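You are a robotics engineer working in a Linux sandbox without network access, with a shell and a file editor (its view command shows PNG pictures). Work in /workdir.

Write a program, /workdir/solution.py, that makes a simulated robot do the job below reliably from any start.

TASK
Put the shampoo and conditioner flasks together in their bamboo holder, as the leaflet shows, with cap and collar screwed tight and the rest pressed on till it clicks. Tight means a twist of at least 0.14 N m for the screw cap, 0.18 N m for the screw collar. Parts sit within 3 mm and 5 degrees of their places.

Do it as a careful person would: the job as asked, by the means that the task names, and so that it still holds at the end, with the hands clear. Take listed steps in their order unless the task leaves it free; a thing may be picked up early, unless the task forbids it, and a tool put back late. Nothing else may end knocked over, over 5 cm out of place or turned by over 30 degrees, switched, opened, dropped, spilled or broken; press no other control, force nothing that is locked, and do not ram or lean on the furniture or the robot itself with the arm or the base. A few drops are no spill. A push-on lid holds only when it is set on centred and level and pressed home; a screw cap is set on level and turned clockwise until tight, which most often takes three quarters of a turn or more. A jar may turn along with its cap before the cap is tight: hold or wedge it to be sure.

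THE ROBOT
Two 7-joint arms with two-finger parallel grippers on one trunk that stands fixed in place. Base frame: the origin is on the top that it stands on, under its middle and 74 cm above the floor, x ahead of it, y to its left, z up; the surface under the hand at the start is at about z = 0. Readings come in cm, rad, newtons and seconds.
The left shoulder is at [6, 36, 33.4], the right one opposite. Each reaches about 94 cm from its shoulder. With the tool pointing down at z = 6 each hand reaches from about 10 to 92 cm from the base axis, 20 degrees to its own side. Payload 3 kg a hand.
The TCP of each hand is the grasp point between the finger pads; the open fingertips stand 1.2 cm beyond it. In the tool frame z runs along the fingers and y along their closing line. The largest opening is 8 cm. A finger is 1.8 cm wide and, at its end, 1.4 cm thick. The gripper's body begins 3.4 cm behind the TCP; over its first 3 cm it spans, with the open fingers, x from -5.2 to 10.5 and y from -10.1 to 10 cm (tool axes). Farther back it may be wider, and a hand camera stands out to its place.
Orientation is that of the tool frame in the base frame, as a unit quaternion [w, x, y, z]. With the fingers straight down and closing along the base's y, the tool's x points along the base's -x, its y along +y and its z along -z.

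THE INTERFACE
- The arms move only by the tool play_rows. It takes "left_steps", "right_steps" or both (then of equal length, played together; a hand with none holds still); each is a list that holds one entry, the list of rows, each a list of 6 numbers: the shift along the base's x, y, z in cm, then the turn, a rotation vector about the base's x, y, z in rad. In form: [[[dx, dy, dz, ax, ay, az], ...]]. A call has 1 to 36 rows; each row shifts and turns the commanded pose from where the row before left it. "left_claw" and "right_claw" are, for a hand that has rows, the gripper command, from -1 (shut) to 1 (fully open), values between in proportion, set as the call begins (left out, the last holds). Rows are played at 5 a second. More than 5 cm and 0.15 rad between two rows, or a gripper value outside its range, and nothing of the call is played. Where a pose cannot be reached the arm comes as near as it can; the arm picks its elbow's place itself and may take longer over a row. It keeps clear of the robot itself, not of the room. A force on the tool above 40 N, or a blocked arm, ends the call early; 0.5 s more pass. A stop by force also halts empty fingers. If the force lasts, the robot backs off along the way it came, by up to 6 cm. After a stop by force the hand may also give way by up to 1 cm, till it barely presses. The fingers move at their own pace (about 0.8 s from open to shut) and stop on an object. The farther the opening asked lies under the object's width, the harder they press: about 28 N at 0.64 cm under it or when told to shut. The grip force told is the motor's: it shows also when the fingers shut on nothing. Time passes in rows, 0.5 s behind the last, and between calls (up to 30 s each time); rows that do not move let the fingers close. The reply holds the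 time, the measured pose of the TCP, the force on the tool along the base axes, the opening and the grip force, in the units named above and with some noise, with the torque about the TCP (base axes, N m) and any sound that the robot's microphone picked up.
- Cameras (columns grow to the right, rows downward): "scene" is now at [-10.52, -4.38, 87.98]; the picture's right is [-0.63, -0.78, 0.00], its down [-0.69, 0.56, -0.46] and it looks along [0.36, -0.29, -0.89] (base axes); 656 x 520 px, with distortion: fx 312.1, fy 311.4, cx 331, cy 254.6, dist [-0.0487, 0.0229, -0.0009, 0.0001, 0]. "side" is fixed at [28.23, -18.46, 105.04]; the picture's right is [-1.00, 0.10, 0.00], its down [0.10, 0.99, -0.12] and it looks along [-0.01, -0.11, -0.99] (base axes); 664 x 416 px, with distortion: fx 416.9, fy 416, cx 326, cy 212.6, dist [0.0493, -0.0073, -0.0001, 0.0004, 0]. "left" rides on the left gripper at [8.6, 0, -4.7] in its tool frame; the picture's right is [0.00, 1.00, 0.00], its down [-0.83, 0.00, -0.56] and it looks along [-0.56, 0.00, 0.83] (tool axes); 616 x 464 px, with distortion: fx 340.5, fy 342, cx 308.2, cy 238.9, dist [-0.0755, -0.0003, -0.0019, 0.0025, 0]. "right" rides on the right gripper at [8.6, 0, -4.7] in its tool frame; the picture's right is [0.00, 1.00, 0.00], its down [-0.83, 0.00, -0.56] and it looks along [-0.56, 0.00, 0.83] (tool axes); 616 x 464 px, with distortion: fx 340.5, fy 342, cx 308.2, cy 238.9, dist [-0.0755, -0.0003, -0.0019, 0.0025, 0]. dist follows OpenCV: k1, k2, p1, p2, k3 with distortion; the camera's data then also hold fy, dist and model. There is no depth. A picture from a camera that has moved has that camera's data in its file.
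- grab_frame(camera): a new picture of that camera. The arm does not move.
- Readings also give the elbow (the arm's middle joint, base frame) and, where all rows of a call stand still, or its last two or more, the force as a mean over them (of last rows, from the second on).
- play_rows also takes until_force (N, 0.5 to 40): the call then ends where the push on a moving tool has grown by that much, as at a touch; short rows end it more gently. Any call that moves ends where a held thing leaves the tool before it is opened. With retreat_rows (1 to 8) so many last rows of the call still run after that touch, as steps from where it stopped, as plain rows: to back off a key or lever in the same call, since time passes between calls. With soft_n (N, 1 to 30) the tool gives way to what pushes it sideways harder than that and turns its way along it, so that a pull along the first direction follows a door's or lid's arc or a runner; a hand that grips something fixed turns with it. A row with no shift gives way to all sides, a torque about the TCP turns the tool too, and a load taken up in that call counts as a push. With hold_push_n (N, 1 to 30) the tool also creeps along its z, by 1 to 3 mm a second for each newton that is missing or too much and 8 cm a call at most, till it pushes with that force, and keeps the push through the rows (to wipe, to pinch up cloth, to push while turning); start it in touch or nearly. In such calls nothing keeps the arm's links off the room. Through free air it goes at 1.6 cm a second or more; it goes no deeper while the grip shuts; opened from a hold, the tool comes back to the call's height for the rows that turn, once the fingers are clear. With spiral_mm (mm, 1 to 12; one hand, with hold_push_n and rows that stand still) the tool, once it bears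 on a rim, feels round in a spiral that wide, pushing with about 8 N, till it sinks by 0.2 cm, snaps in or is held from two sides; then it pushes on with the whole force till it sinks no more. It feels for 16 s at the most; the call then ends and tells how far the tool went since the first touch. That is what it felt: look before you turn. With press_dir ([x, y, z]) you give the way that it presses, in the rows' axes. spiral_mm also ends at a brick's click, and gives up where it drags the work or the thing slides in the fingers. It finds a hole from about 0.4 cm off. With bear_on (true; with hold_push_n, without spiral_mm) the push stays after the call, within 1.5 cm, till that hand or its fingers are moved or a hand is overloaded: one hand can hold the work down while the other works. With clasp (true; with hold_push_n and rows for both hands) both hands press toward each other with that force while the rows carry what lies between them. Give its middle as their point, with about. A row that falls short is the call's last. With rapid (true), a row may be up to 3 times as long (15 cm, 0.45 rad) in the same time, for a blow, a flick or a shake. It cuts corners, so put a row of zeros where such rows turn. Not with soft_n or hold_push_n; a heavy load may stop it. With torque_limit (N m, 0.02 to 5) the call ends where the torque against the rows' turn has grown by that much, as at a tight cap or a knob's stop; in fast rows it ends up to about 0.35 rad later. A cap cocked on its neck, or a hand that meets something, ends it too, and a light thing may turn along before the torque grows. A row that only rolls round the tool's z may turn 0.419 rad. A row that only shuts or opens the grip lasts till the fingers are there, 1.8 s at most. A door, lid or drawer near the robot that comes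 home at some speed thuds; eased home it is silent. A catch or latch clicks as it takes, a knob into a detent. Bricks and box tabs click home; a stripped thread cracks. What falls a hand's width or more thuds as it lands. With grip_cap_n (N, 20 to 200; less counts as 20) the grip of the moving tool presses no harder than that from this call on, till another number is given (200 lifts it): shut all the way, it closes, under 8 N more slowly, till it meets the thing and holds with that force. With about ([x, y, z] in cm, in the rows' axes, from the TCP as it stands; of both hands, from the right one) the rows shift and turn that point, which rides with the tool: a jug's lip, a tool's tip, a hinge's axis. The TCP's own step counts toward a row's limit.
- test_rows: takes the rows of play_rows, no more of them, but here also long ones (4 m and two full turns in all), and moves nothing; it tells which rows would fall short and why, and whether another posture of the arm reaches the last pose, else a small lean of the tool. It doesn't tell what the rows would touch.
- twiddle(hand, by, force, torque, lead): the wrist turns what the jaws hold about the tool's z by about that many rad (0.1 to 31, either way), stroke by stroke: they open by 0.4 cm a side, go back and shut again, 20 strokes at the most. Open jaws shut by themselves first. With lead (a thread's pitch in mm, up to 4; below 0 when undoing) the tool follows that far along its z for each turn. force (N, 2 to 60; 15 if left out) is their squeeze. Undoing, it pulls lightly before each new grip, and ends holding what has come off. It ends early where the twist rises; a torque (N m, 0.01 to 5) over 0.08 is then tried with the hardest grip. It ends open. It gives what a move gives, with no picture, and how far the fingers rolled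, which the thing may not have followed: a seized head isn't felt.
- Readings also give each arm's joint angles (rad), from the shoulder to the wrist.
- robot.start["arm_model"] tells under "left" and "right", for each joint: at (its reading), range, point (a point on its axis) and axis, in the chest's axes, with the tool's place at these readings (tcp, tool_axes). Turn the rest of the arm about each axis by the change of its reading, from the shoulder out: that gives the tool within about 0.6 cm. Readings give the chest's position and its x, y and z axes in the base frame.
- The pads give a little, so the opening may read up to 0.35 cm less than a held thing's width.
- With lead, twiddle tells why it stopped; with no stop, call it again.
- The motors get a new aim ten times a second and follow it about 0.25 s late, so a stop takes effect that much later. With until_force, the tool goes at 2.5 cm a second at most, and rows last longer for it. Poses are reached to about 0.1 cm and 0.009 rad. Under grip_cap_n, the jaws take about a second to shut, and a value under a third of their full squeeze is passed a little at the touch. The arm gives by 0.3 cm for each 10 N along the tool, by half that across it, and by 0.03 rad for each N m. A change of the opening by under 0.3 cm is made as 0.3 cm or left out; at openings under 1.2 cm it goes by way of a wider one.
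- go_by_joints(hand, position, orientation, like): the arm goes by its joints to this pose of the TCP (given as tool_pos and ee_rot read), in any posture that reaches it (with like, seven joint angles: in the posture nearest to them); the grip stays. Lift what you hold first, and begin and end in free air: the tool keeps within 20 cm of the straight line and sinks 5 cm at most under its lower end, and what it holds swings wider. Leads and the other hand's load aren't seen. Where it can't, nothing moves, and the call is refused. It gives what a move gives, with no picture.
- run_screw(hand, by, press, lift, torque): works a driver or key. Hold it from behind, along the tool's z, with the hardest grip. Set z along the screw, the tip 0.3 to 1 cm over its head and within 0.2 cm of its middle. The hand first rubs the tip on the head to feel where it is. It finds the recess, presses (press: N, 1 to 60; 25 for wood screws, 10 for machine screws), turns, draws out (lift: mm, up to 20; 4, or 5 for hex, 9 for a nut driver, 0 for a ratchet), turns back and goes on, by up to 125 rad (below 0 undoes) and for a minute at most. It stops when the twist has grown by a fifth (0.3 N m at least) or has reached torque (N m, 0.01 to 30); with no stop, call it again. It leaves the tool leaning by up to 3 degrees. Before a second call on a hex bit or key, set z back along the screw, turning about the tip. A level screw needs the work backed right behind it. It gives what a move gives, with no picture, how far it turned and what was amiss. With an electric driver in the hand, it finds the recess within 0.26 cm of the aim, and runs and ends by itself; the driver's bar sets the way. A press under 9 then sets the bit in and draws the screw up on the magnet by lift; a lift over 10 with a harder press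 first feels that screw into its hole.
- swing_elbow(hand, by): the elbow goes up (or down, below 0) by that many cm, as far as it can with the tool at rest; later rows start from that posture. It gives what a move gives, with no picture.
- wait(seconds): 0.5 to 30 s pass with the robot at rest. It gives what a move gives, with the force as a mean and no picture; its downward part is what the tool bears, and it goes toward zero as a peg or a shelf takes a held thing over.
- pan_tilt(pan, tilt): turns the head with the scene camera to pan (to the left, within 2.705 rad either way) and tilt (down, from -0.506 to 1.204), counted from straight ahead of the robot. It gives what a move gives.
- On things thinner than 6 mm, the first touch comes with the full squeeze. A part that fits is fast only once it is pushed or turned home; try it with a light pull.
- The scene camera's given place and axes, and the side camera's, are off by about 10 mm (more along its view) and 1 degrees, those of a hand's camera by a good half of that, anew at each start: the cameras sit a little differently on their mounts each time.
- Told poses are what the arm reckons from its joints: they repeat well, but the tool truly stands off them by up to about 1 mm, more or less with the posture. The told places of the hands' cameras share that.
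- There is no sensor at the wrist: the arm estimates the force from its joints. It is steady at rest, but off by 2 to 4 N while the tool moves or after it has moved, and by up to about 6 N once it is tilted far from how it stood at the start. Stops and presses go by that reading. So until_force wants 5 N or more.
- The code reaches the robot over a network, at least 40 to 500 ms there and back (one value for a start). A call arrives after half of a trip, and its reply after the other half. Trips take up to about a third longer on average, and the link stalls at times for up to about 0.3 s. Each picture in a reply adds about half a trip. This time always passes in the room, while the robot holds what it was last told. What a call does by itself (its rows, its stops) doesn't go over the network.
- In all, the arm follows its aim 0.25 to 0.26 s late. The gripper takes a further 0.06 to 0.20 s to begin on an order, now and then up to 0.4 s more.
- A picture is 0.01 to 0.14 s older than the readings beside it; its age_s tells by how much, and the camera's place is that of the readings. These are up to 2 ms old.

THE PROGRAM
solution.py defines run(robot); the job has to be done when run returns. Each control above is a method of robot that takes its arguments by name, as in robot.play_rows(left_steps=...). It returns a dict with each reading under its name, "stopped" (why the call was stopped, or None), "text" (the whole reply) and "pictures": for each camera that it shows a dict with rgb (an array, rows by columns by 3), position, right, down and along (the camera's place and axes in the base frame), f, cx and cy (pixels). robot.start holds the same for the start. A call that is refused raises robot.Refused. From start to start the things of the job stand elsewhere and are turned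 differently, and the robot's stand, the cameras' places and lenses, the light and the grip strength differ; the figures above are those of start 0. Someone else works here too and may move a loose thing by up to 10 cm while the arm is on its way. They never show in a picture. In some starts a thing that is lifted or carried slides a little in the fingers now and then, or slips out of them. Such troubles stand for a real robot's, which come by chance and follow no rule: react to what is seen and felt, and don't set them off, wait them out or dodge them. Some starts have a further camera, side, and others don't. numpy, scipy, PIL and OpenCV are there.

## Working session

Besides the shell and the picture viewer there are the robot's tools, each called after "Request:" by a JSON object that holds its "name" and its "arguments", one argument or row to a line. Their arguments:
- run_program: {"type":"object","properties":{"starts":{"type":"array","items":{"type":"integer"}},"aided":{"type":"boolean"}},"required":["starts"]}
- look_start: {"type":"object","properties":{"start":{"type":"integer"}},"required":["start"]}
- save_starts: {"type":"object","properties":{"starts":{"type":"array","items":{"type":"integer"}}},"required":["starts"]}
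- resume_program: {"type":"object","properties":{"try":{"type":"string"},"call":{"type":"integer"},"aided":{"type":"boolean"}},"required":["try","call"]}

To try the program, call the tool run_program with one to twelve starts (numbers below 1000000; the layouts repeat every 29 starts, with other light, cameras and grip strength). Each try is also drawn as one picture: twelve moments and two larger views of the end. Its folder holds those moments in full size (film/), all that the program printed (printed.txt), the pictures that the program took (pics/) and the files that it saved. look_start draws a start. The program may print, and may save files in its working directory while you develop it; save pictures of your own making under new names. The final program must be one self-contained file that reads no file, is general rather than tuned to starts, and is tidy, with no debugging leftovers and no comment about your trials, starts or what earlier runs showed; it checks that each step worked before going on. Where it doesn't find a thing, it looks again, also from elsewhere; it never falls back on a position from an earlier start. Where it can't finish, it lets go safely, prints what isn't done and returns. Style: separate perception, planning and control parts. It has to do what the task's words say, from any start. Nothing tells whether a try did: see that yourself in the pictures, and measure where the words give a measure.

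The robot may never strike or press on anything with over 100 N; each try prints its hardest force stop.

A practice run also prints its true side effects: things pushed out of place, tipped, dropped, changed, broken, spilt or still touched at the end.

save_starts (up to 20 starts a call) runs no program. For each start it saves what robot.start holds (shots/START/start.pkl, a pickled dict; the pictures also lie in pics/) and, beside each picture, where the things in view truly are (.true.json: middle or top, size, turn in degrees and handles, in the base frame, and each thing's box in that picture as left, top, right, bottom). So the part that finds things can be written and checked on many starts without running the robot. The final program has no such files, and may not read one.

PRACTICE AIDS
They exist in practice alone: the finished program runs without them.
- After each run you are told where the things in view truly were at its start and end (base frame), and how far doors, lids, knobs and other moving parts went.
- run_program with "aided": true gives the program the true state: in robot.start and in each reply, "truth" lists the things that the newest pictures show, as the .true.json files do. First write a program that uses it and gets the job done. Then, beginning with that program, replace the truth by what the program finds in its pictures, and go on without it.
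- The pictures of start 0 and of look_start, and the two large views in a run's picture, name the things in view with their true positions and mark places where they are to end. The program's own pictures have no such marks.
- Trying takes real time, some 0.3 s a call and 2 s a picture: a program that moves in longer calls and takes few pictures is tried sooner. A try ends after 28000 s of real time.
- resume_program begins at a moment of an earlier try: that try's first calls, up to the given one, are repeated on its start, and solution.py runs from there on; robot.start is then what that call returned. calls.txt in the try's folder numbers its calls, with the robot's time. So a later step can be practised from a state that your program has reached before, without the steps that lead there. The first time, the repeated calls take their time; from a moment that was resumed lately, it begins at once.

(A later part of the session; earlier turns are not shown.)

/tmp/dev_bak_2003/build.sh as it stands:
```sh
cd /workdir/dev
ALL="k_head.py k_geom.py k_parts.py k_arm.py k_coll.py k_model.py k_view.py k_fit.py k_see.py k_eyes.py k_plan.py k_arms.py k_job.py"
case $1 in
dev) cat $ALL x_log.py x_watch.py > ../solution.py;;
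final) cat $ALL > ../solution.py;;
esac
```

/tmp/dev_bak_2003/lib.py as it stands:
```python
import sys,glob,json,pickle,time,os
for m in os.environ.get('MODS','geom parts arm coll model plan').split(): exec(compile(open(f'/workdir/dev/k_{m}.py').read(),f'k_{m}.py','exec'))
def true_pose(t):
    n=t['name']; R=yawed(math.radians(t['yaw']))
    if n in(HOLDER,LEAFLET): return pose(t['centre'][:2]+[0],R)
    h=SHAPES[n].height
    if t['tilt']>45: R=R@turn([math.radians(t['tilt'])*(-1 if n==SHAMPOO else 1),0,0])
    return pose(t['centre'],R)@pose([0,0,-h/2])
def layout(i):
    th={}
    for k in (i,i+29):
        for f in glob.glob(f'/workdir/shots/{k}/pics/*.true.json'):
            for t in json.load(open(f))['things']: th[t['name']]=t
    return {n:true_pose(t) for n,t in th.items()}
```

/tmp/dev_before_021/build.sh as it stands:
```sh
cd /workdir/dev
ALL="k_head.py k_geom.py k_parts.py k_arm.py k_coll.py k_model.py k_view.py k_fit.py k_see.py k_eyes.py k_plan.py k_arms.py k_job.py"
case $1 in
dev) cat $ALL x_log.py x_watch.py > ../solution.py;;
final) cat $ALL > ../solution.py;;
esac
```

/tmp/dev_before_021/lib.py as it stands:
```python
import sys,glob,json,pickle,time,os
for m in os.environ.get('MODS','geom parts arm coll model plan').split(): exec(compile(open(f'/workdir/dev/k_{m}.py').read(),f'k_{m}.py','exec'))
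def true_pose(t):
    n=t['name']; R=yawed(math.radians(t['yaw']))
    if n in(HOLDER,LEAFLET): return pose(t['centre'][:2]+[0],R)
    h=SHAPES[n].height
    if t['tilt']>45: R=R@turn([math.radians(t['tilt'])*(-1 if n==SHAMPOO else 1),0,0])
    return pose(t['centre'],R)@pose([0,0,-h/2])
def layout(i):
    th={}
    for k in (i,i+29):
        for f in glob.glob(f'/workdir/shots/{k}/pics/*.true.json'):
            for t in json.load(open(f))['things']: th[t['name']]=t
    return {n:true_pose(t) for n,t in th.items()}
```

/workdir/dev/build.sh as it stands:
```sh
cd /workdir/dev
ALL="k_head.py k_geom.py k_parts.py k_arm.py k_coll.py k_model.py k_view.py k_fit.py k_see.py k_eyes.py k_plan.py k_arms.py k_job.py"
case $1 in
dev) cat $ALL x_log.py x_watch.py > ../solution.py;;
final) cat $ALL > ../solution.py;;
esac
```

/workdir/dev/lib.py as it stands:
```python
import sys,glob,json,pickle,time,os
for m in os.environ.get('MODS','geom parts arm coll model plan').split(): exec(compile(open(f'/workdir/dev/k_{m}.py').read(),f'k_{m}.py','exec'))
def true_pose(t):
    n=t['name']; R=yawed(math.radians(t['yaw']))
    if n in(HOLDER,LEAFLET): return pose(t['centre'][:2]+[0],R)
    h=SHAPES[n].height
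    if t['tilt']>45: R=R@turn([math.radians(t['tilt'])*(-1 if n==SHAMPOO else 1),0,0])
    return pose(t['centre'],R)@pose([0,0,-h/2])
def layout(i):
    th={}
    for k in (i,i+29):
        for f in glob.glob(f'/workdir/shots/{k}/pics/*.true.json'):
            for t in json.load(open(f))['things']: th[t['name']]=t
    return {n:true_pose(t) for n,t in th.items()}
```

```bash
cd /workdir; cat dev/k_model.py dev/k_fit.py
```

```text
# --------------------------------------------------------------------------
# Perception: how the things look
# --------------------------------------------------------------------------

GRAIN = 0.35        # size of a model's patches
ANGLES = np.arange(48) * PI / 24

Patches = namedtuple("Patches", "points normals colours areas")
Edges = namedtuple("Edges", "points spans normals colours sharp")   # normals, colours: of the left and right patch


def joined(records):
    return type(records[0])(*map(np.concatenate, zip(*records)))


def selected(record, index):
    return type(record)(*(field[index] for field in record))


def mesh(rings, colours, grain=GRAIN, paint=None):
    """Patches and edges of the surface between closed rings of points, with one colour from each ring to the next."""
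    rows, tints = [], []
    for low, high, colour in zip(rings, rings[1:], colours):
        count = math.ceil(np.linalg.norm(high - low, axis=1).max() / grain)
        rows += [low + (high - low) * k / count for k in range(count)]
        tints += [colour] * count
    grid = np.array(rows + [rings[-1]])
    onward = np.roll(grid, -1, 1)
    normals = np.cross(onward[1:] - grid[:-1], grid[1:] - onward[:-1]) / 2
    points = (grid[1:] + grid[:-1] + onward[1:] + onward[:-1]) / 4
    colours = np.repeat(tints, grid.shape[1]).reshape(points.shape[:2])
    painted = colours if paint is None else paint(points, colours)
    areas, normals = np.linalg.norm(normals, axis=-1), unit(normals)

    def edges(start, end, sides, tinted):
        sharp = ((sides(normals)[..., 0, :] * sides(normals)[..., 1, :]).sum(-1) < 0.87) | (tinted & (np.ptp(sides(painted), axis=2) > 0))
        return Edges(((start + end) / 2).reshape(-1, 3), (end - start).reshape(-1, 3), sides(normals).reshape(-1, 2, 3),
                     sides(painted).reshape(-1, 2), sharp.ravel())

    round_about = edges(grid[1:-1], onward[1:-1], lambda a: np.stack([a[1:], a[:-1]], 2), paint is None)
    upward = edges(grid[:-1], grid[1:], lambda a: np.stack([np.roll(a, 1, 1), a], 2), True)
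    return Patches(points.reshape(-1, 3), normals.reshape(-1, 3), painted.ravel(), areas.ravel()), joined([round_about, upward])


def oblong(length, width, z, count, middle=(0, 0)):
    """A ring of points round a rectangle, with count of them on each side."""
    corners = np.array([(1, -1), (1, 1), (-1, 1), (-1, -1), (1, -1)]) * [length / 2, width / 2] + middle
    flat = np.vstack([np.linspace(a, b, count, endpoint=False) for a, b in zip(corners, corners[1:])])
    return np.c_[flat, np.full(len(flat), z)]


def within_oval(points, a, b, power=OVAL_POWER):
    return np.abs(points[..., 0] / np.maximum(a, 1e-3)) ** power + np.abs(points[..., 1] / np.maximum(b, 1e-3)) ** power < 1


class Model:
    """A thing's surface. meets(rays, margin) tells which rays, each a row of points, pass through it."""

    def __init__(self, meshes, meets, keep=lambda points: np.ones(len(points), bool)):
        self.meets, self.edges = meets, joined([edges for _, edges in meshes])
        patches = joined([selected(meshes[0][0], keep(meshes[0][0].points))] + [patches for patches, _ in meshes[1:]])
        marks = (np.arange(500) + np.random.default_rng(0).random(500)) / 500 * patches.areas.sum()
        self.patches = selected(patches, np.random.default_rng(0).permutation(np.searchsorted(np.cumsum(patches.areas), marks)))
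        self.colours = np.argsort(-np.bincount(self.patches.colours))[:len(set(self.patches.colours))]
        self.middle = (patches.points.min(0) + patches.points.max(0)) / 2
        self.radius = np.linalg.norm(patches.points - self.middle, axis=1).max() + GRAIN

    def hides(self, T, eye, points, margin):
        """Which points the thing, at pose T and grown by a margin, hides from the eye."""
        eye, points = apply(inverse(T), eye), apply(inverse(T), points)
        rays = unit(eye - points)
        nearest = ((self.middle - points) * rays).sum(1)
        half = np.sqrt(np.maximum(0, (self.radius + margin) ** 2 + nearest ** 2 - ((self.middle - points) ** 2).sum(1)))
        first, last = np.maximum(0.08, nearest - half), np.minimum(nearest + half, np.linalg.norm(eye - points, axis=1))
        hidden = last > first
        if hidden.any():
            steps = first[hidden, None] + (last - first)[hidden, None] * np.linspace(0, 1, 28) ** 1.5
            hidden[hidden] = self.meets(points[hidden, None] + steps[..., None] * rays[hidden, None], margin)
        return hidden


def part_model(shape):
    top, foot, (z, a, b) = shape.top_bore, shape.foot_bore, shape.rings[:, :3].T
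    below = [(foot[2], *foot[:2]), (0, *foot[:2])] if foot else [(0, 0, 0)]
    above = [(z[-1], *top[:2]), (z[-1] - top[2], *top[:2])] if top else [(z[-1], 0, 0)]
    profile = below + list(shape.rings[:, :3]) + above
    colours = [shape.rings[0, 3]] * len(below) + list(shape.rings[:, 3]) + [shape.rings[-1, 3]] * len(above)

    def label(points, colours):
        return np.where(np.abs(points[..., 1]) < shape.label_gap, WHITE, colours)

    def meets(rays, margin):
        height, power = rays[..., 2], 2 if shape.round else OVAL_POWER
        inside = within_oval(rays, np.interp(height, z, a) + margin, np.interp(height, z, b) + margin, power)
        level, hollow = (height > -margin) & (height < z[-1] + margin), np.zeros_like(inside)
        for bore, depth in ((top, z[-1] - height), (foot, height)):
            if bore:
                hollow |= (depth < bore[2] - margin) & within_oval(rays, bore[0] - margin, bore[1] - margin, power)
        return (level & inside & ~hollow).any(1) | ((level & hollow).any(1) & (level & ~inside).any(1))

    rings = [ring_points(*ring, ANGLES) for ring in profile]
    return Model([mesh(rings, np.array(colours, int), paint=label if shape.label_gap else None)], meets)


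def holder_model():
    length, width, height = HOLDER_SIZE
    meshes = [mesh([oblong(length * k, width * k, z, 24) for k, z in ((0, 0), (1, 0), (1, height), (0, height))], [BAMBOO] * 3, 0.7)]
    pockets = [np.array(step.seat) for step in STEPS if step.base == HOLDER]
    for (x, y, floor), colour in zip(pockets, (TEAL, PURPLE)):
        rings = ((height, 3.6, 2.35), (height, 3.45, 2.2), (height - 0.2, 3.25, 2.0), (floor, 3.25, 2.0), (floor, 0, 0))
        meshes.append(mesh([ring_points(*ring, ANGLES) + (x, y, 0) for ring in rings], [BAMBOO] * 4, 0.7))
        rings = [oblong(*size, height, 10, (x, -3.35)) for size in ((7.4, 1.5), (7.2, 1.3), (0, 0))]
        meshes.append(mesh(rings, [BAMBOO, colour], 0.7))

    def in_pocket(points, margin):
        return np.any([within_oval(points - pocket, 3.35 - margin, 2.1 - margin) & (points[..., 2] > pocket[2] + margin)
                       for pocket in pockets], 0)

    def meets(rays, margin):
        return ((np.abs(rays - [0, 0, height / 2]) < HOLDER_SIZE / 2 + margin).all(-1) & ~in_pocket(rays, margin)).any(1)

    def bare(points):
        labelled = (np.abs(np.abs(points[:, 0]) - pockets[1][0]) < 3.7) & (np.abs(points[:, 1] + 3.35) < 0.75)
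        return (points[:, 2] > 0) & ~in_pocket(points, -0.25) & ~labelled

    return Model(meshes, meets, bare)


def leaflet_model():
    width, height = LEAFLET_SIZE
    face = LEAFLET_SHEET @ pose([0, 0, height / 2], turn([PI / 2, 0, 0]))
    rings = [apply(face, oblong(width * k, height * k, z, 30)) for k, z in ((0, -0.01), (1, 0), (0, 0.01))]
    ridge = apply(LEAFLET_SHEET, [0, 0, height])

    def meets(rays, margin):
        spread = (ridge[1] - LEAFLET_SHEET[1, 3]) * (1 - rays[..., 2] / ridge[2])
        return ((np.abs(rays[..., 0]) < width / 2 + margin) & (np.abs(rays[..., 1] - ridge[1]) < spread + margin)).any(1)

    return Model([mesh(rings, [WHITE, WHITE], 2.0)], meets)


MODELS = {HOLDER: holder_model(), LEAFLET: leaflet_model(), **{name: part_model(shape) for name, shape in SHAPES.items()}}
LEAFLET_HULL = np.vstack([MODELS[LEAFLET].patches.points, oblong(LEAFLET_SIZE[0], 26, 0, 8, (0, 3.5))])


# --------------------------------------------------------------------------
# Perception: laying outlines on the edges in a picture. Parameters are counted
# in deviations from what was expected; a freedom is the twist for each of them.
# --------------------------------------------------------------------------

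Trace = namedtuple("Trace", "slopes weights contrast likeness")
MountFit = namedtuple("MountFit", "mount poses doubt agreement")    # agreement: the share of each picture's outline that fits

MOUNT_DOUBT = np.array([0.6] * 3 + [0.015] * 3)
ARM_DOUBT = 0.04
MODEL_DOUBT = 0.03
MOUNT_TRIES = 7


def on_table(shift, spin):
    return np.diag([shift, shift, 0, 0, 0, spin])[[0, 1, 5]]


def twisted(twist, pivot=np.zeros(3)):
    """The motion that shifts by twist[:3] and turns by twist[3:] about the pivot."""
    return pose(pivot + twist[:3], turn(twist[3:])) @ pose(-pivot)


def traced(view, outline, reach, pivot):
    return Trace(view.slopes(outline, pivot), outline.lengths / 12, *view.evidence(outline, reach))


def best_guess(trace, x):
    """The parameters, among many tried, under which the most pieces lie on edges; x is where the trace was taken."""
    random, reach, best, spread = np.random.default_rng(0), trace.likeness.shape[1] // 2, x, 1.2
    rows = np.arange(len(trace.weights))
    for width in (reach / 8, reach / 12, 0):
        table = cv2.GaussianBlur(trace.likeness, (0, 1), max(width, 0.8), borderType=cv2.BORDER_REPLICATE)
        table = np.c_[table, table.mean(1)] * trace.weights[:, None]
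        tried = best + random.normal(0, spread, (400, len(x))) * (np.arange(400) > 0)[:, None]
        columns = np.round((tried - x) @ trace.slopes.T).astype(int) + reach
        columns[(columns < 0) | (columns > 2 * reach)] = -1
        best, spread = tried[(8 * table[rows, columns].sum(1) - (tried ** 2).sum(1) / 2).argmax()], spread / 2.5
    return best


def settled(trace, x, start):
    """Least squares from start on, with each piece drawn to the likeliest edge near it."""
    reach, rows = trace.likeness.shape[1] // 2, np.arange(len(trace.weights))
    before, here, after = trace.contrast[:, :-2], trace.contrast[:, 1:-1], trace.contrast[:, 2:]
    peaks = np.arange(1 - reach, reach) + np.clip((after - before) / (2 * np.maximum(2 * here - before - after, 1e-6)), -1, 1)
    strength = np.where((here >= before) & (here >= after), trace.likeness[:, 1:-1], 0) ** 2
    for width in (2.0, 1.5, 1.0, 1.0):
        misses = peaks - (trace.slopes @ (start - x))[:, None]
        chances = strength * np.exp(-misses ** 2 / (2 * width ** 2))
        chosen = chances.argmax(1)
        weights = 4 * trace.weights * chances[rows, chosen] / (chances.sum(1) + 0.05) * np.sqrt(strength[rows, chosen])
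        information = (trace.slopes.T * weights) @ trace.slopes + np.eye(len(x))
        start = start + np.linalg.solve(information, trace.slopes.T @ (weights * misses[rows, chosen]) - start)
    return start, information


def fitted(view, group, others, pivot, freedom, searches=2):
    """The motion that lays the outline of some things (name: pose) on the picture, and what doubt of it is left."""
    x, information = np.zeros(len(freedom)), np.eye(len(freedom))
    scale = view.scale(pivot)
    stray = scale * np.abs(freedom[:, :3]).max()
    for stage in range(searches + 2):
        motion = twisted(x @ freedom, pivot)
        outline = view.outline({name: motion @ T for name, T in group.items()}, others)
        if not len(outline.points):
            break
        reach = int(np.clip(2.5 * stray / (stage + 1), 7, 36)) if stage < searches else 5
        trace = traced(view, outline, reach, apply(motion, pivot))
        trace = trace._replace(slopes=trace.slopes @ freedom.T, weights=trace.weights / (1 + (MODEL_DOUBT * scale) ** 2))
        x, information = settled(trace, x, best_guess(trace, x) if stage < searches else x)
    return twisted(x @ freedom, pivot), np.sqrt(np.diag(np.linalg.inv(information)))


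def best_mount(views, poses):
    """The best of several fits of a camera's mount, begun from different guesses."""
    random, best = np.random.default_rng(0), mount_fit(views, poses, np.zeros(6))
    for attempt in range(MOUNT_TRIES):
        guess = pose_gap(np.eye(4), best.mount) / MOUNT_DOUBT if attempt % 2 == 0 else np.zeros(6)
        fit = mount_fit(views, poses, guess + random.normal(0, 0.8 if attempt % 2 else 0.3, 6))
        best = max(best, fit, key=lambda fit: fit.agreement.sum())
    for view in views:
        view.set_mount(best.mount)
    return best


def mount_fit(views, poses, guess):
    """The camera's place on its mount and the things' poses that fit several pictures."""
    freedom, pivots = on_table(0.7, 0.1), {name: middle_of(name, T) for name, T in poses.items()}
    columns = {key: slice(6 + 3 * i, 9 + 3 * i) for i, key in enumerate([*poses, *views])}
    x = np.r_[guess, np.zeros(3 * len(columns))]
    for stage, reach in enumerate((24, 14, 8, 5, 5, 5)):
        mount, traces, pulls = twisted(x[:6] * MOUNT_DOUBT), [], []
        now = {name: twisted(x[columns[name]] @ freedom, pivots[name]) @ T for name, T in poses.items()}
        for view in views:
            view.set_mount(mount)
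            things = {name: shifted(T, x[columns[view]] * ARM_DOUBT) for name, T in now.items()}
            outlines = {name: view.outline({name: T}, things) for name, T in things.items()}
            for name, outline in {**outlines, **({None: view.pad_outline()} if stage else {})}.items():
                if len(outline.points) < 8:
                    continue
                trace = traced(view, outline, reach, view.eye)
                shift, slopes = trace.slopes[:, :3], np.zeros((len(outline.points), len(x)))
                slopes[:, :6] = -(trace.slopes.reshape(-1, 3) @ view.frame[:3, :3]).reshape(-1, 6) * MOUNT_DOUBT
                own = shift * 0.2
                if name:
                    slopes[:, columns[name]] = view.slopes(outline, middle_of(name, things[name])) @ freedom.T
                    slopes[:, columns[view]] = shift * ARM_DOUBT
                    own = np.c_[slopes[:, columns[name]], 0.7 * shift @ unit(pivots[name] - view.eye)]
                traces.append(trace._replace(slopes=slopes))
                if stage < 3:
                    alone, zero = trace._replace(slopes=own / (1 + stage / 2)), np.zeros(own.shape[1])
                    pulls.append(alone.slopes @ settled(alone, zero, best_guess(alone, zero))[0])
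        trace = joined(traces)
        if pulls:
            x = x + agreed_step(trace, np.concatenate(pulls), x)
        else:
            x, information = settled(trace, x, x)
    outlines = [joined([view.outline(now, {}), view.pad_outline()]) for view in views]
    agreement = [np.average(view.agreement(outline, 1.0)[1], weights=outline.lengths) for view, outline in zip(views, outlines)]
    return MountFit(mount, now, np.sqrt(np.diag(np.linalg.inv(information))[:6]), np.array(agreement))


def agreed_step(trace, pulls, x):
    """The change of the parameters that moves most pieces as far as they are pulled."""
    step = np.zeros(len(x))
    for width in (10, 5, 3, 2):
        trust = trace.weights / (1 + ((trace.slopes @ step - pulls) / width) ** 2) ** 2
        step = np.linalg.solve((trace.slopes.T * trust) @ trace.slopes + np.eye(len(x)), trace.slopes.T @ (trust * pulls) - x)
    return step
```

```bash
cd /workdir; cat dev/k_view.py; cd dev; cat k_head.py k_geom.py k_parts.py k_arm.py k_coll.py k_model.py k_view.py k_fit.py k_see.py k_eyes.py k_plan.py k_arms.py k_job.py > /tmp/final.py; python3 - <<'E'
import ast,re
s=open('/tmp/final.py').read(); t=ast.parse(s)
names=set()
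for n in ast.walk(t):
    if isinstance(n,(ast.FunctionDef,ast.ClassDef)): names.add(n.name)
    if isinstance(n,ast.Attribute) and isinstance(n.ctx,ast.Store): names.add(n.attr)
for n in t.body:
    if isinstance(n,ast.Assign):
        for x in ast.walk(n.targets[0]):
            if isinstance(x,ast.Name): names.add(x.id)
    if isinstance(n,(ast.Import,ast.ImportFrom)):
        for a in n.names: names.add(a.asname or a.name)
print([n for n in names if len(re.findall(r'\b'+n+r'\b',s))<2])
for f in ast.walk(t):
    if isinstance(f,ast.FunctionDef):
        st={n.id for n in ast.walk(f) if isinstance(n,ast.Name) and isinstance(n.ctx,ast.Store)}|{a.arg for a in f.args.args}; ld={n.id for n in ast.walk(f) if isinstance(n,ast.Name) and isinstance(n.ctx,ast.Load)}
        if st-ld-{'_','self'}: print(f.name,st-ld)
print(len(s.split('\n')),max(map(len,s.split('\n'))), sum(len(l)>125 for l in s.split('\n')))
E
```

```text
# --------------------------------------------------------------------------
# Perception: one picture
# --------------------------------------------------------------------------

DARK = 12           # pixel values under this are mostly grain
WOOD_TONE = np.array([0.33, -0.28, 0.5])     # log ratios of red and blue to green, and log brightness
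COLOUR_ODDS = np.array([     # log odds of each colour against wood, as a polynomial in a pixel's tone
    (9.2, -50.7, -26.7, -0.2, -13.4, 2.3, 0.5, 32.8, -6.5, 6),
    (4, -99.4, -72.2, -0.3, 28.5, -18, -1.1, 42, -12.2, 0.1),
    (0.7, -6.2, 35.7, -2.1, 44.5, 10.7, -0.4, 20.6, 7.5, -6.3),
    (-3.3, -35.2, 4.3, -2.2, 66.3, 21.8, 0.1, 1.1, -3, -23.2),
    (-3.4, -81.4, -69.7, -4.2, 24.1, 8.9, 2.1, 53.6, -26.6, -18.9),
    (-1.7, -71.7, -70.3, 2.3, -0.4, -32.1, 1.6, -9.9, -6.1, 0.9)], np.float32)
COARSE = 4          # pixels to a cell of the robot's depth map
FINGER_PIECES = [((-0.95, 0.95), (0, 1.65), (-0.9, 1.15), 0.0), ((-1.0, 1.0), (0.7, 1.75), (-4.5, -0.5), -0.5)]    # x, y, z, slant
PAD_EDGES = np.array([[(0.88, 0.25, 0.96), (0.88, 0.8, 0.96)], [(0.88, 0.93, 0.75), (0.88, 0.93, -0.4)],
                      [(-0.88, 0.8, -0.53), (-0.88, 0.2, -0.53)]])

Outline = namedtuple("Outline", "points pixels normals lengths colours")    # colours: left and right; -1 is the background


def relative_change(change, level):
    """A change of colour against the colour there, with hue counting more than brightness."""
    brighter = (change * unit(level)).sum(-1, keepdims=True) * unit(level)
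    return (3 * change - 2 * brighter) / np.linalg.norm(level, axis=-1, keepdims=True)


class View:
    """A picture, with where its camera stood and what the robot hides in it."""

    def __init__(self, camera, picture, joints, tool, opening, mount=np.eye(4)):
        self.camera, self.tool, self.opening = camera, tool, opening
        self.lens = np.array([[picture["f"], 0, picture["cx"]], [0, picture.get("fy", picture["f"]), picture["cy"]], [0, 0, 1]])
        self.distortion = np.array(picture.get("dist", np.zeros(5)), float)
        axes = turn(rotvec_of(np.c_[picture["right"], picture["down"], picture["along"]]))
        self.told = pose(picture["position"] if tool is None else tool[:3, 3] + axes @ CAMERA_AXES.T @ CAMERA_PLACE, axes)
        self.image = cv2.GaussianBlur(picture["rgb"].astype(np.float32), (0, 0), 0.7)
        self.size = np.array(self.image.shape[1::-1])
        logs = np.log(self.image + DARK / 2)
        self.tones = np.dstack([logs[..., 0] - logs[..., 1], logs[..., 2] - logs[..., 1], logs.mean(-1) - 4])
        self.odds, self.lit, self.things = None, None, {}
        self.set_mount(mount)
        self.robot_depth = self.depth_of_robot(joints)[:self.size[1], :self.size[0]]
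        self.robot_mask = np.isfinite(self.robot_depth)

    def set_mount(self, mount):
        self.frame = self.told @ mount
        self.eye, self.fingers = self.frame[:3, 3], np.zeros(self.size[::-1], np.uint8)
        for side in () if self.tool is None else (-1, 1):
            for *sides, slant in FINGER_PIECES:
                x, y, z = np.array(np.meshgrid(*sides)).reshape(3, -1)
                self.fill(self.fingers, apply(self.tool, np.c_[x, side * (self.opening / 2 + y + slant * (z - z.max())), z]))

    def depth_of_robot(self, joints):
        cells = np.stack(np.meshgrid(*(np.arange(COARSE // 2, n + COARSE // 2, COARSE) for n in self.size)), -1)
        rays = self.rays(cells)
        depth = np.full(len(rays), np.inf, np.float32)
        for hand in HANDS:
            frames = link_frames(hand, joints[hand])
            spheres = np.c_[arm_spheres(frames)[0], ARM_SPHERES[:, 4]]
            gripper = np.c_[placed_spheres(frames[0, 8], tool_spheres(WIDEST)), tool_spheres(WIDEST)[:, 3]]
            for *centre, radius in spheres[~FOREARM] if hand == self.camera else np.vstack([spheres, gripper]):
                along = rays @ (centre - self.eye)
                chord = radius ** 2 + along ** 2 - ((centre - self.eye) ** 2).sum()
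                hit = (chord > 0) & (along > 0)
                depth[hit] = np.minimum(depth[hit], along[hit] - np.sqrt(chord[hit]))
        for solid in CAMERA_MAST[:-1] + ARM_FEET:
            along, going = np.zeros(len(rays)), np.arange(len(rays))
            for _ in range(24):
                gap = solid.distance(self.eye + along[going, None] * rays[going])
                along[going] += gap
                depth[going[gap < 0.1]] = np.minimum(depth, along)[going[gap < 0.1]]
                going = going[(gap >= 0.1) & (along[going] < 150)]
        return cv2.resize(depth.reshape(cells.shape[:2]), None, fx=COARSE, fy=COARSE, interpolation=cv2.INTER_NEAREST)

    def cast(self):
        """How far the table's wood is off its usual tone, or None if too little of it is seen in good light."""
        points = np.array([(x, y, 0.0) for x in range(8, 56) for y in range(-44, 45)])
        tones = self.lookup(self.tones, self.project(points[self.shows(points)])) - WOOD_TONE
        tones = tones[(np.hypot(tones[:, 0], tones[:, 1]) < 0.22) & (np.abs(tones[:, 2]) < 0.7)]
        return np.median(tones, 0) * [1, 1, 0] if len(tones) > 300 else None

    def classify(self, cast):
        """Works out for each pixel the chance of each colour, and how deep in shade it is."""
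        u, v, light = np.moveaxis(self.tones - cast.astype(np.float32), -1, 0)
        terms = np.dstack([np.ones_like(u), u, v, light, u * u, v * v, light * light, u * v, u * light, v * light])
        logs = np.dstack([terms @ COLOUR_ODDS.T, np.zeros_like(u)])
        odds = np.exp(logs - logs.max(-1, keepdims=True))
        self.lit = np.clip((light + 1.7) / 0.5, 0, 1)
        self.odds = np.dstack([odds * (self.lit / odds.sum(-1))[..., None], np.clip((1.2 - light) / 2.2, 0, 1)])
        self.odds[..., [YELLOW, BAMBOO]] += 0.6 * self.odds[..., [BAMBOO, YELLOW]]

    def fill(self, mask, points):
        cv2.fillConvexPoly(mask, cv2.convexHull(self.project(points).round().astype(np.int32)), 1)

    def project(self, points):
        """Pixels of points; those behind or far beside the camera land outside the picture."""
        local = (points - self.eye) @ self.frame[:3, :3]
        x, y = (local[..., i] / np.maximum(local[..., 2], np.hypot(local[..., 0], local[..., 1]) / 1.8 + 1e-6) for i in (0, 1))
        k1, k2, p1, p2, k3 = self.distortion
        r = x * x + y * y
        radial = 1 + r * (k1 + r * (k2 + r * k3))
        u, v = x * radial + 2 * p1 * x * y + p2 * (r + 2 * x * x), y * radial + 2 * p2 * x * y + p1 * (r + 2 * y * y)
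        return np.stack([u, v], -1) * np.diag(self.lens)[:2] + self.lens[:2, 2]

    def rays(self, pixels):
        flat = cv2.undistortPoints(np.array(pixels, float).reshape(-1, 1, 2), self.lens, self.distortion)[:, 0]
        return unit(np.c_[flat, np.ones(len(flat))]) @ self.frame[:3, :3].T

    def lookup(self, layer, pixels, *channel):
        u, v = (np.clip(pixels[..., i].round().astype(int), 0, self.size[i] - 1) for i in (0, 1))
        return layer[(v, u, *channel)]

    def shows(self, points, things={}, margin=0.1):
        """Which points lie in the picture and are not hidden by the robot or by things (name: pose)."""
        pixels = self.project(points)
        shown = ((pixels > 3) & (pixels < self.size - 4)).all(1) & (self.lookup(self.fingers, pixels) == 0)
        shown &= self.lookup(self.robot_depth, pixels) > np.linalg.norm(points - self.eye, axis=1) - 2
        for name, T in things.items():
            shown[shown] = ~MODELS[name].hides(T, self.eye, points[shown], margin)
        return shown

    def coverage(self, points):
        """How surely a small part at each of these points would have been noticed."""
        return (self.scale(points) > 6) * np.mean([self.shows(points + 1.5 * yawed(k * PI / 2)[0], self.things) for k in range(4)], 0) ** 2

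    def level_points(self, pixels, height):
        """Where the rays through pixels meet a level plane; far off for those that don't."""
        rays = self.rays(pixels)
        return self.eye + rays * np.abs(self.eye[2] - height) / np.maximum(rays[:, 2:] * np.sign(height - self.eye[2]), 0.01)

    def scale(self, point):
        """Pixels to a cm at a point."""
        return self.lens[0, 0] / np.linalg.norm(point - self.eye, axis=-1)

    def outline(self, group, others):
        """The visible pieces of the contours and creases of some things, with others standing about."""
        things = {**others, **group}
        return joined([self.contours(name, T, {other: X for other, X in things.items() if other != name})
                       for name, T in group.items()])

    def contours(self, name, T, others):
        model = MODELS[name]
        sight = unit(apply(inverse(T), self.eye) - model.edges.points)
        facing = np.einsum("nsi,ni->ns", model.edges.normals, sight) > 0
        wanted = (facing[:, 0] != facing[:, 1]) | (facing[:, 0] & model.edges.sharp)
        edges, colours = selected(model.edges, wanted), np.where(facing, model.edges.colours, -1)[wanted]
        outline = self.pieces(apply(T, edges.points), edges.spans @ T[:3, :3].T, colours)
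        shown = self.shows(outline.points, others) & (outline.lengths > 0.3)
        shown[shown] = ~model.hides(T, self.eye, outline.points[shown], -0.03)
        return selected(outline, shown)

    def pad_outline(self):
        ends = np.concatenate([(PAD_EDGES + [0, self.opening / 2, 0]) * [1, side, 1] for side in (-1, 1)])
        marks = apply(self.tool, np.linspace(ends[:, 0], ends[:, 1], 7))
        points, spans = (marks[1:] + marks[:-1]).reshape(-1, 3) / 2, np.diff(marks, axis=0).reshape(-1, 3)
        return self.pieces(points, spans, np.tile(np.repeat([(SHADE, -1), (-1, SHADE)], len(PAD_EDGES), 0), (6, 1)))

    def pieces(self, points, spans, colours):
        along = self.project(points + spans / 2) - self.project(points - spans / 2)
        return Outline(points, self.project(points), unit(along[:, ::-1] * [-1, 1]), np.linalg.norm(along, axis=1), colours)

    def evidence(self, outline, reach):
        """For each piece of an outline and each step across it, how much the picture there looks like that edge."""
        steps = np.arange(-reach - 2, reach + 3)
        pixels = outline.pixels[:, None] + steps[:, None] * outline.normals[:, None]
        sideways = (outline.normals[:, ::-1] * [1, -1] * np.minimum(outline.lengths / 3, 2)[:, None])[:, None]
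        rgb = np.mean([cv2.remap(self.image, (pixels + k * sideways).astype(np.float32), None, cv2.INTER_LINEAR,
                                 borderMode=cv2.BORDER_REPLICATE) for k in (-1, 0, 1)], 0)
        change, level = rgb[:, 3:-1] - rgb[:, 1:-3], cv2.blur(rgb, (9, 1), borderType=cv2.BORDER_REPLICATE)[:, 2:-2] + DARK
        contrast = np.linalg.norm(relative_change(change, level), axis=-1)
        likeness = contrast / (contrast + 0.25)
        own = np.where(outline.colours < 0, outline.colours[:, ::-1], outline.colours)
        left, right = self.lookup(self.odds, pixels[:, :-4], own[:, :1]), self.lookup(self.odds, pixels[:, 4:], own[:, 1:])
        open_left, open_right = (outline.colours < 0).T[..., None]
        match = np.where(open_left, right - left / 2, np.where(open_right, left - right / 2, (left + right) / 2))
        return contrast, (likeness * (0.25 + 0.75 * np.maximum(match, 0))).astype(np.float32)

    def ridges(self):
        """The edges that the picture itself shows: their pixels, normals and weights."""
        level = cv2.blur(self.image, (7, 7)) + DARK
        dx, dy = (relative_change(cv2.Sobel(self.image, -1, *order) / 4, level) for order in ((1, 0), (0, 1)))
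        xx, yy, xy = (dx * dx).sum(-1), (dy * dy).sum(-1), (dx * dy).sum(-1)
        contrast = np.sqrt((xx + yy + np.hypot(xx - yy, 2 * xy)) / 2)
        rows, columns = np.nonzero(contrast > 0.08 + 3 / level.mean(-1))
        angles = np.arctan2(2 * xy[rows, columns], (xx - yy)[rows, columns]) / 2
        pixels, normals = np.c_[columns, rows], np.c_[np.cos(angles), np.sin(angles)]
        before, here, after = (map_coordinates(contrast, (pixels + k * normals).T[::-1], order=1) for k in (-1, 0, 1))
        pixels = pixels + normals * ((after - before) / (2 * np.maximum(2 * here - before - after, 1e-6)))[:, None]
        crest = (here > before) & (here >= after)
        return pixels[crest], normals[crest], (here ** 2 / (here ** 2 + 0.06))[crest]

    def agreement(self, outline, width):
        """How much of the picture's edges an outline accounts for, and how surely each of its pieces is there."""
        pixels, normals, weights = self.ridges
        near = ((pixels > outline.pixels.min(0) - 4) & (pixels < outline.pixels.max(0) + 4)).all(1)
        pairs = KDTree(pixels[near]).sparse_distance_matrix(KDTree(outline.pixels), outline.lengths.max() / 2 + 3, output_type="ndarray")
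        ridge, piece = pairs["i"], pairs["j"]
        across = ((pixels[near][ridge] - outline.pixels[piece]) * outline.normals[piece]).sum(1)
        hits = np.exp(-across ** 2 / (2 * width ** 2)) * (normals[near][ridge] * outline.normals[piece]).sum(1) ** 8
        hits *= pairs["v"] ** 2 - across ** 2 < (outline.lengths[piece] / 2 + 0.7) ** 2
        accounted, found = np.zeros(near.sum()), np.zeros(len(outline.pixels))
        np.maximum.at(accounted, ridge, hits)
        np.maximum.at(found, piece, hits)
        return accounted @ weights[near], found

    def slopes(self, outline, pivot):
        """How far each piece moves across itself, in pixels, for a shift and for a turn about the pivot."""
        gradient = np.stack([((self.project(outline.points + step) - outline.pixels) * outline.normals).sum(1)
                             for step in np.eye(3) / 100], 1) * 100
        return np.c_[gradient, np.cross(outline.points - pivot, gradient)]
['run']
2666 139 28
```

```bash
cd /workdir; for i in $(seq 1 56); do if pgrep -f dev/fake.py >/dev/null; then sleep 10; else break; fi; done; cat /tmp/fakeall.txt | sed -e 's/; cpu[^;]*;//' | cut -c1-200; grep -c "^Both" /tmp/f1.txt /tmp/f2.txt
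```

```text
/tmp/f1.txt:14
/tmp/f2.txt:12
```

```bash
cd /workdir; for i in $(seq 1 50); do if pgrep -f dev/fake.py >/dev/null; then sleep 10; else break; fi; done; sleep 2; cat /tmp/fakeall.txt | sed -e 's/; *cpu[^;]*;//' | cut -c1-200; grep -c "^Both" /tmp/f1.txt /tmp/f2.txt; bash dev/build.sh dev; python3 -c "import ast;ast.parse(open('solution.py').read())"
```

```text
0:  FELL 9->0;       2 FELL 0->90
2:  FELL 3->0
4:  FELL 0->90;  FELL 6->0
6:  FELL 0->90;  FELL 9->0;  FELL 0->90
8:  FELL 0->90;  FELL 6->0
10:  FELL 10->0;  FELL 7->0
12:  FELL 0->90;  FELL 10->0;  FELL 0->90
14:  FELL 0->90;  FELL 10->0
16:  FELL 9->0
18:       2 FELL 0->90
20:  FELL 10->0;  FELL 0->90;  FELL 6->0
22:  FELL 10->0;  FELL 7->0
24:  FELL 3->0;  FELL 8->0
26:       2 FELL 0->90
28:  FELL 6->0
1:  FELL 0->90
3:  FELL 0->90
5:       2 FELL 0->90
7:  FELL 0->90;  FELL 10->0
9:  FELL 0->90
11:  FELL 0->90;  FELL 5->0
13:  FELL 0->90
15:  FELL 5->90;  FELL 6->0
17:  FELL 3->0;  FELL 0->90;  FELL 6->0
19:  FELL 0->90;  FELL 3->0
21:  FELL 9->0;  FELL 0->90;  FELL 6->0
23:       2 FELL 3->0
25:       2 FELL 0->90
27:  cpu 40 robot time 680.8 views 0 calls 391 MB 101;
/tmp/f1.txt:15
/tmp/f2.txt:14
```

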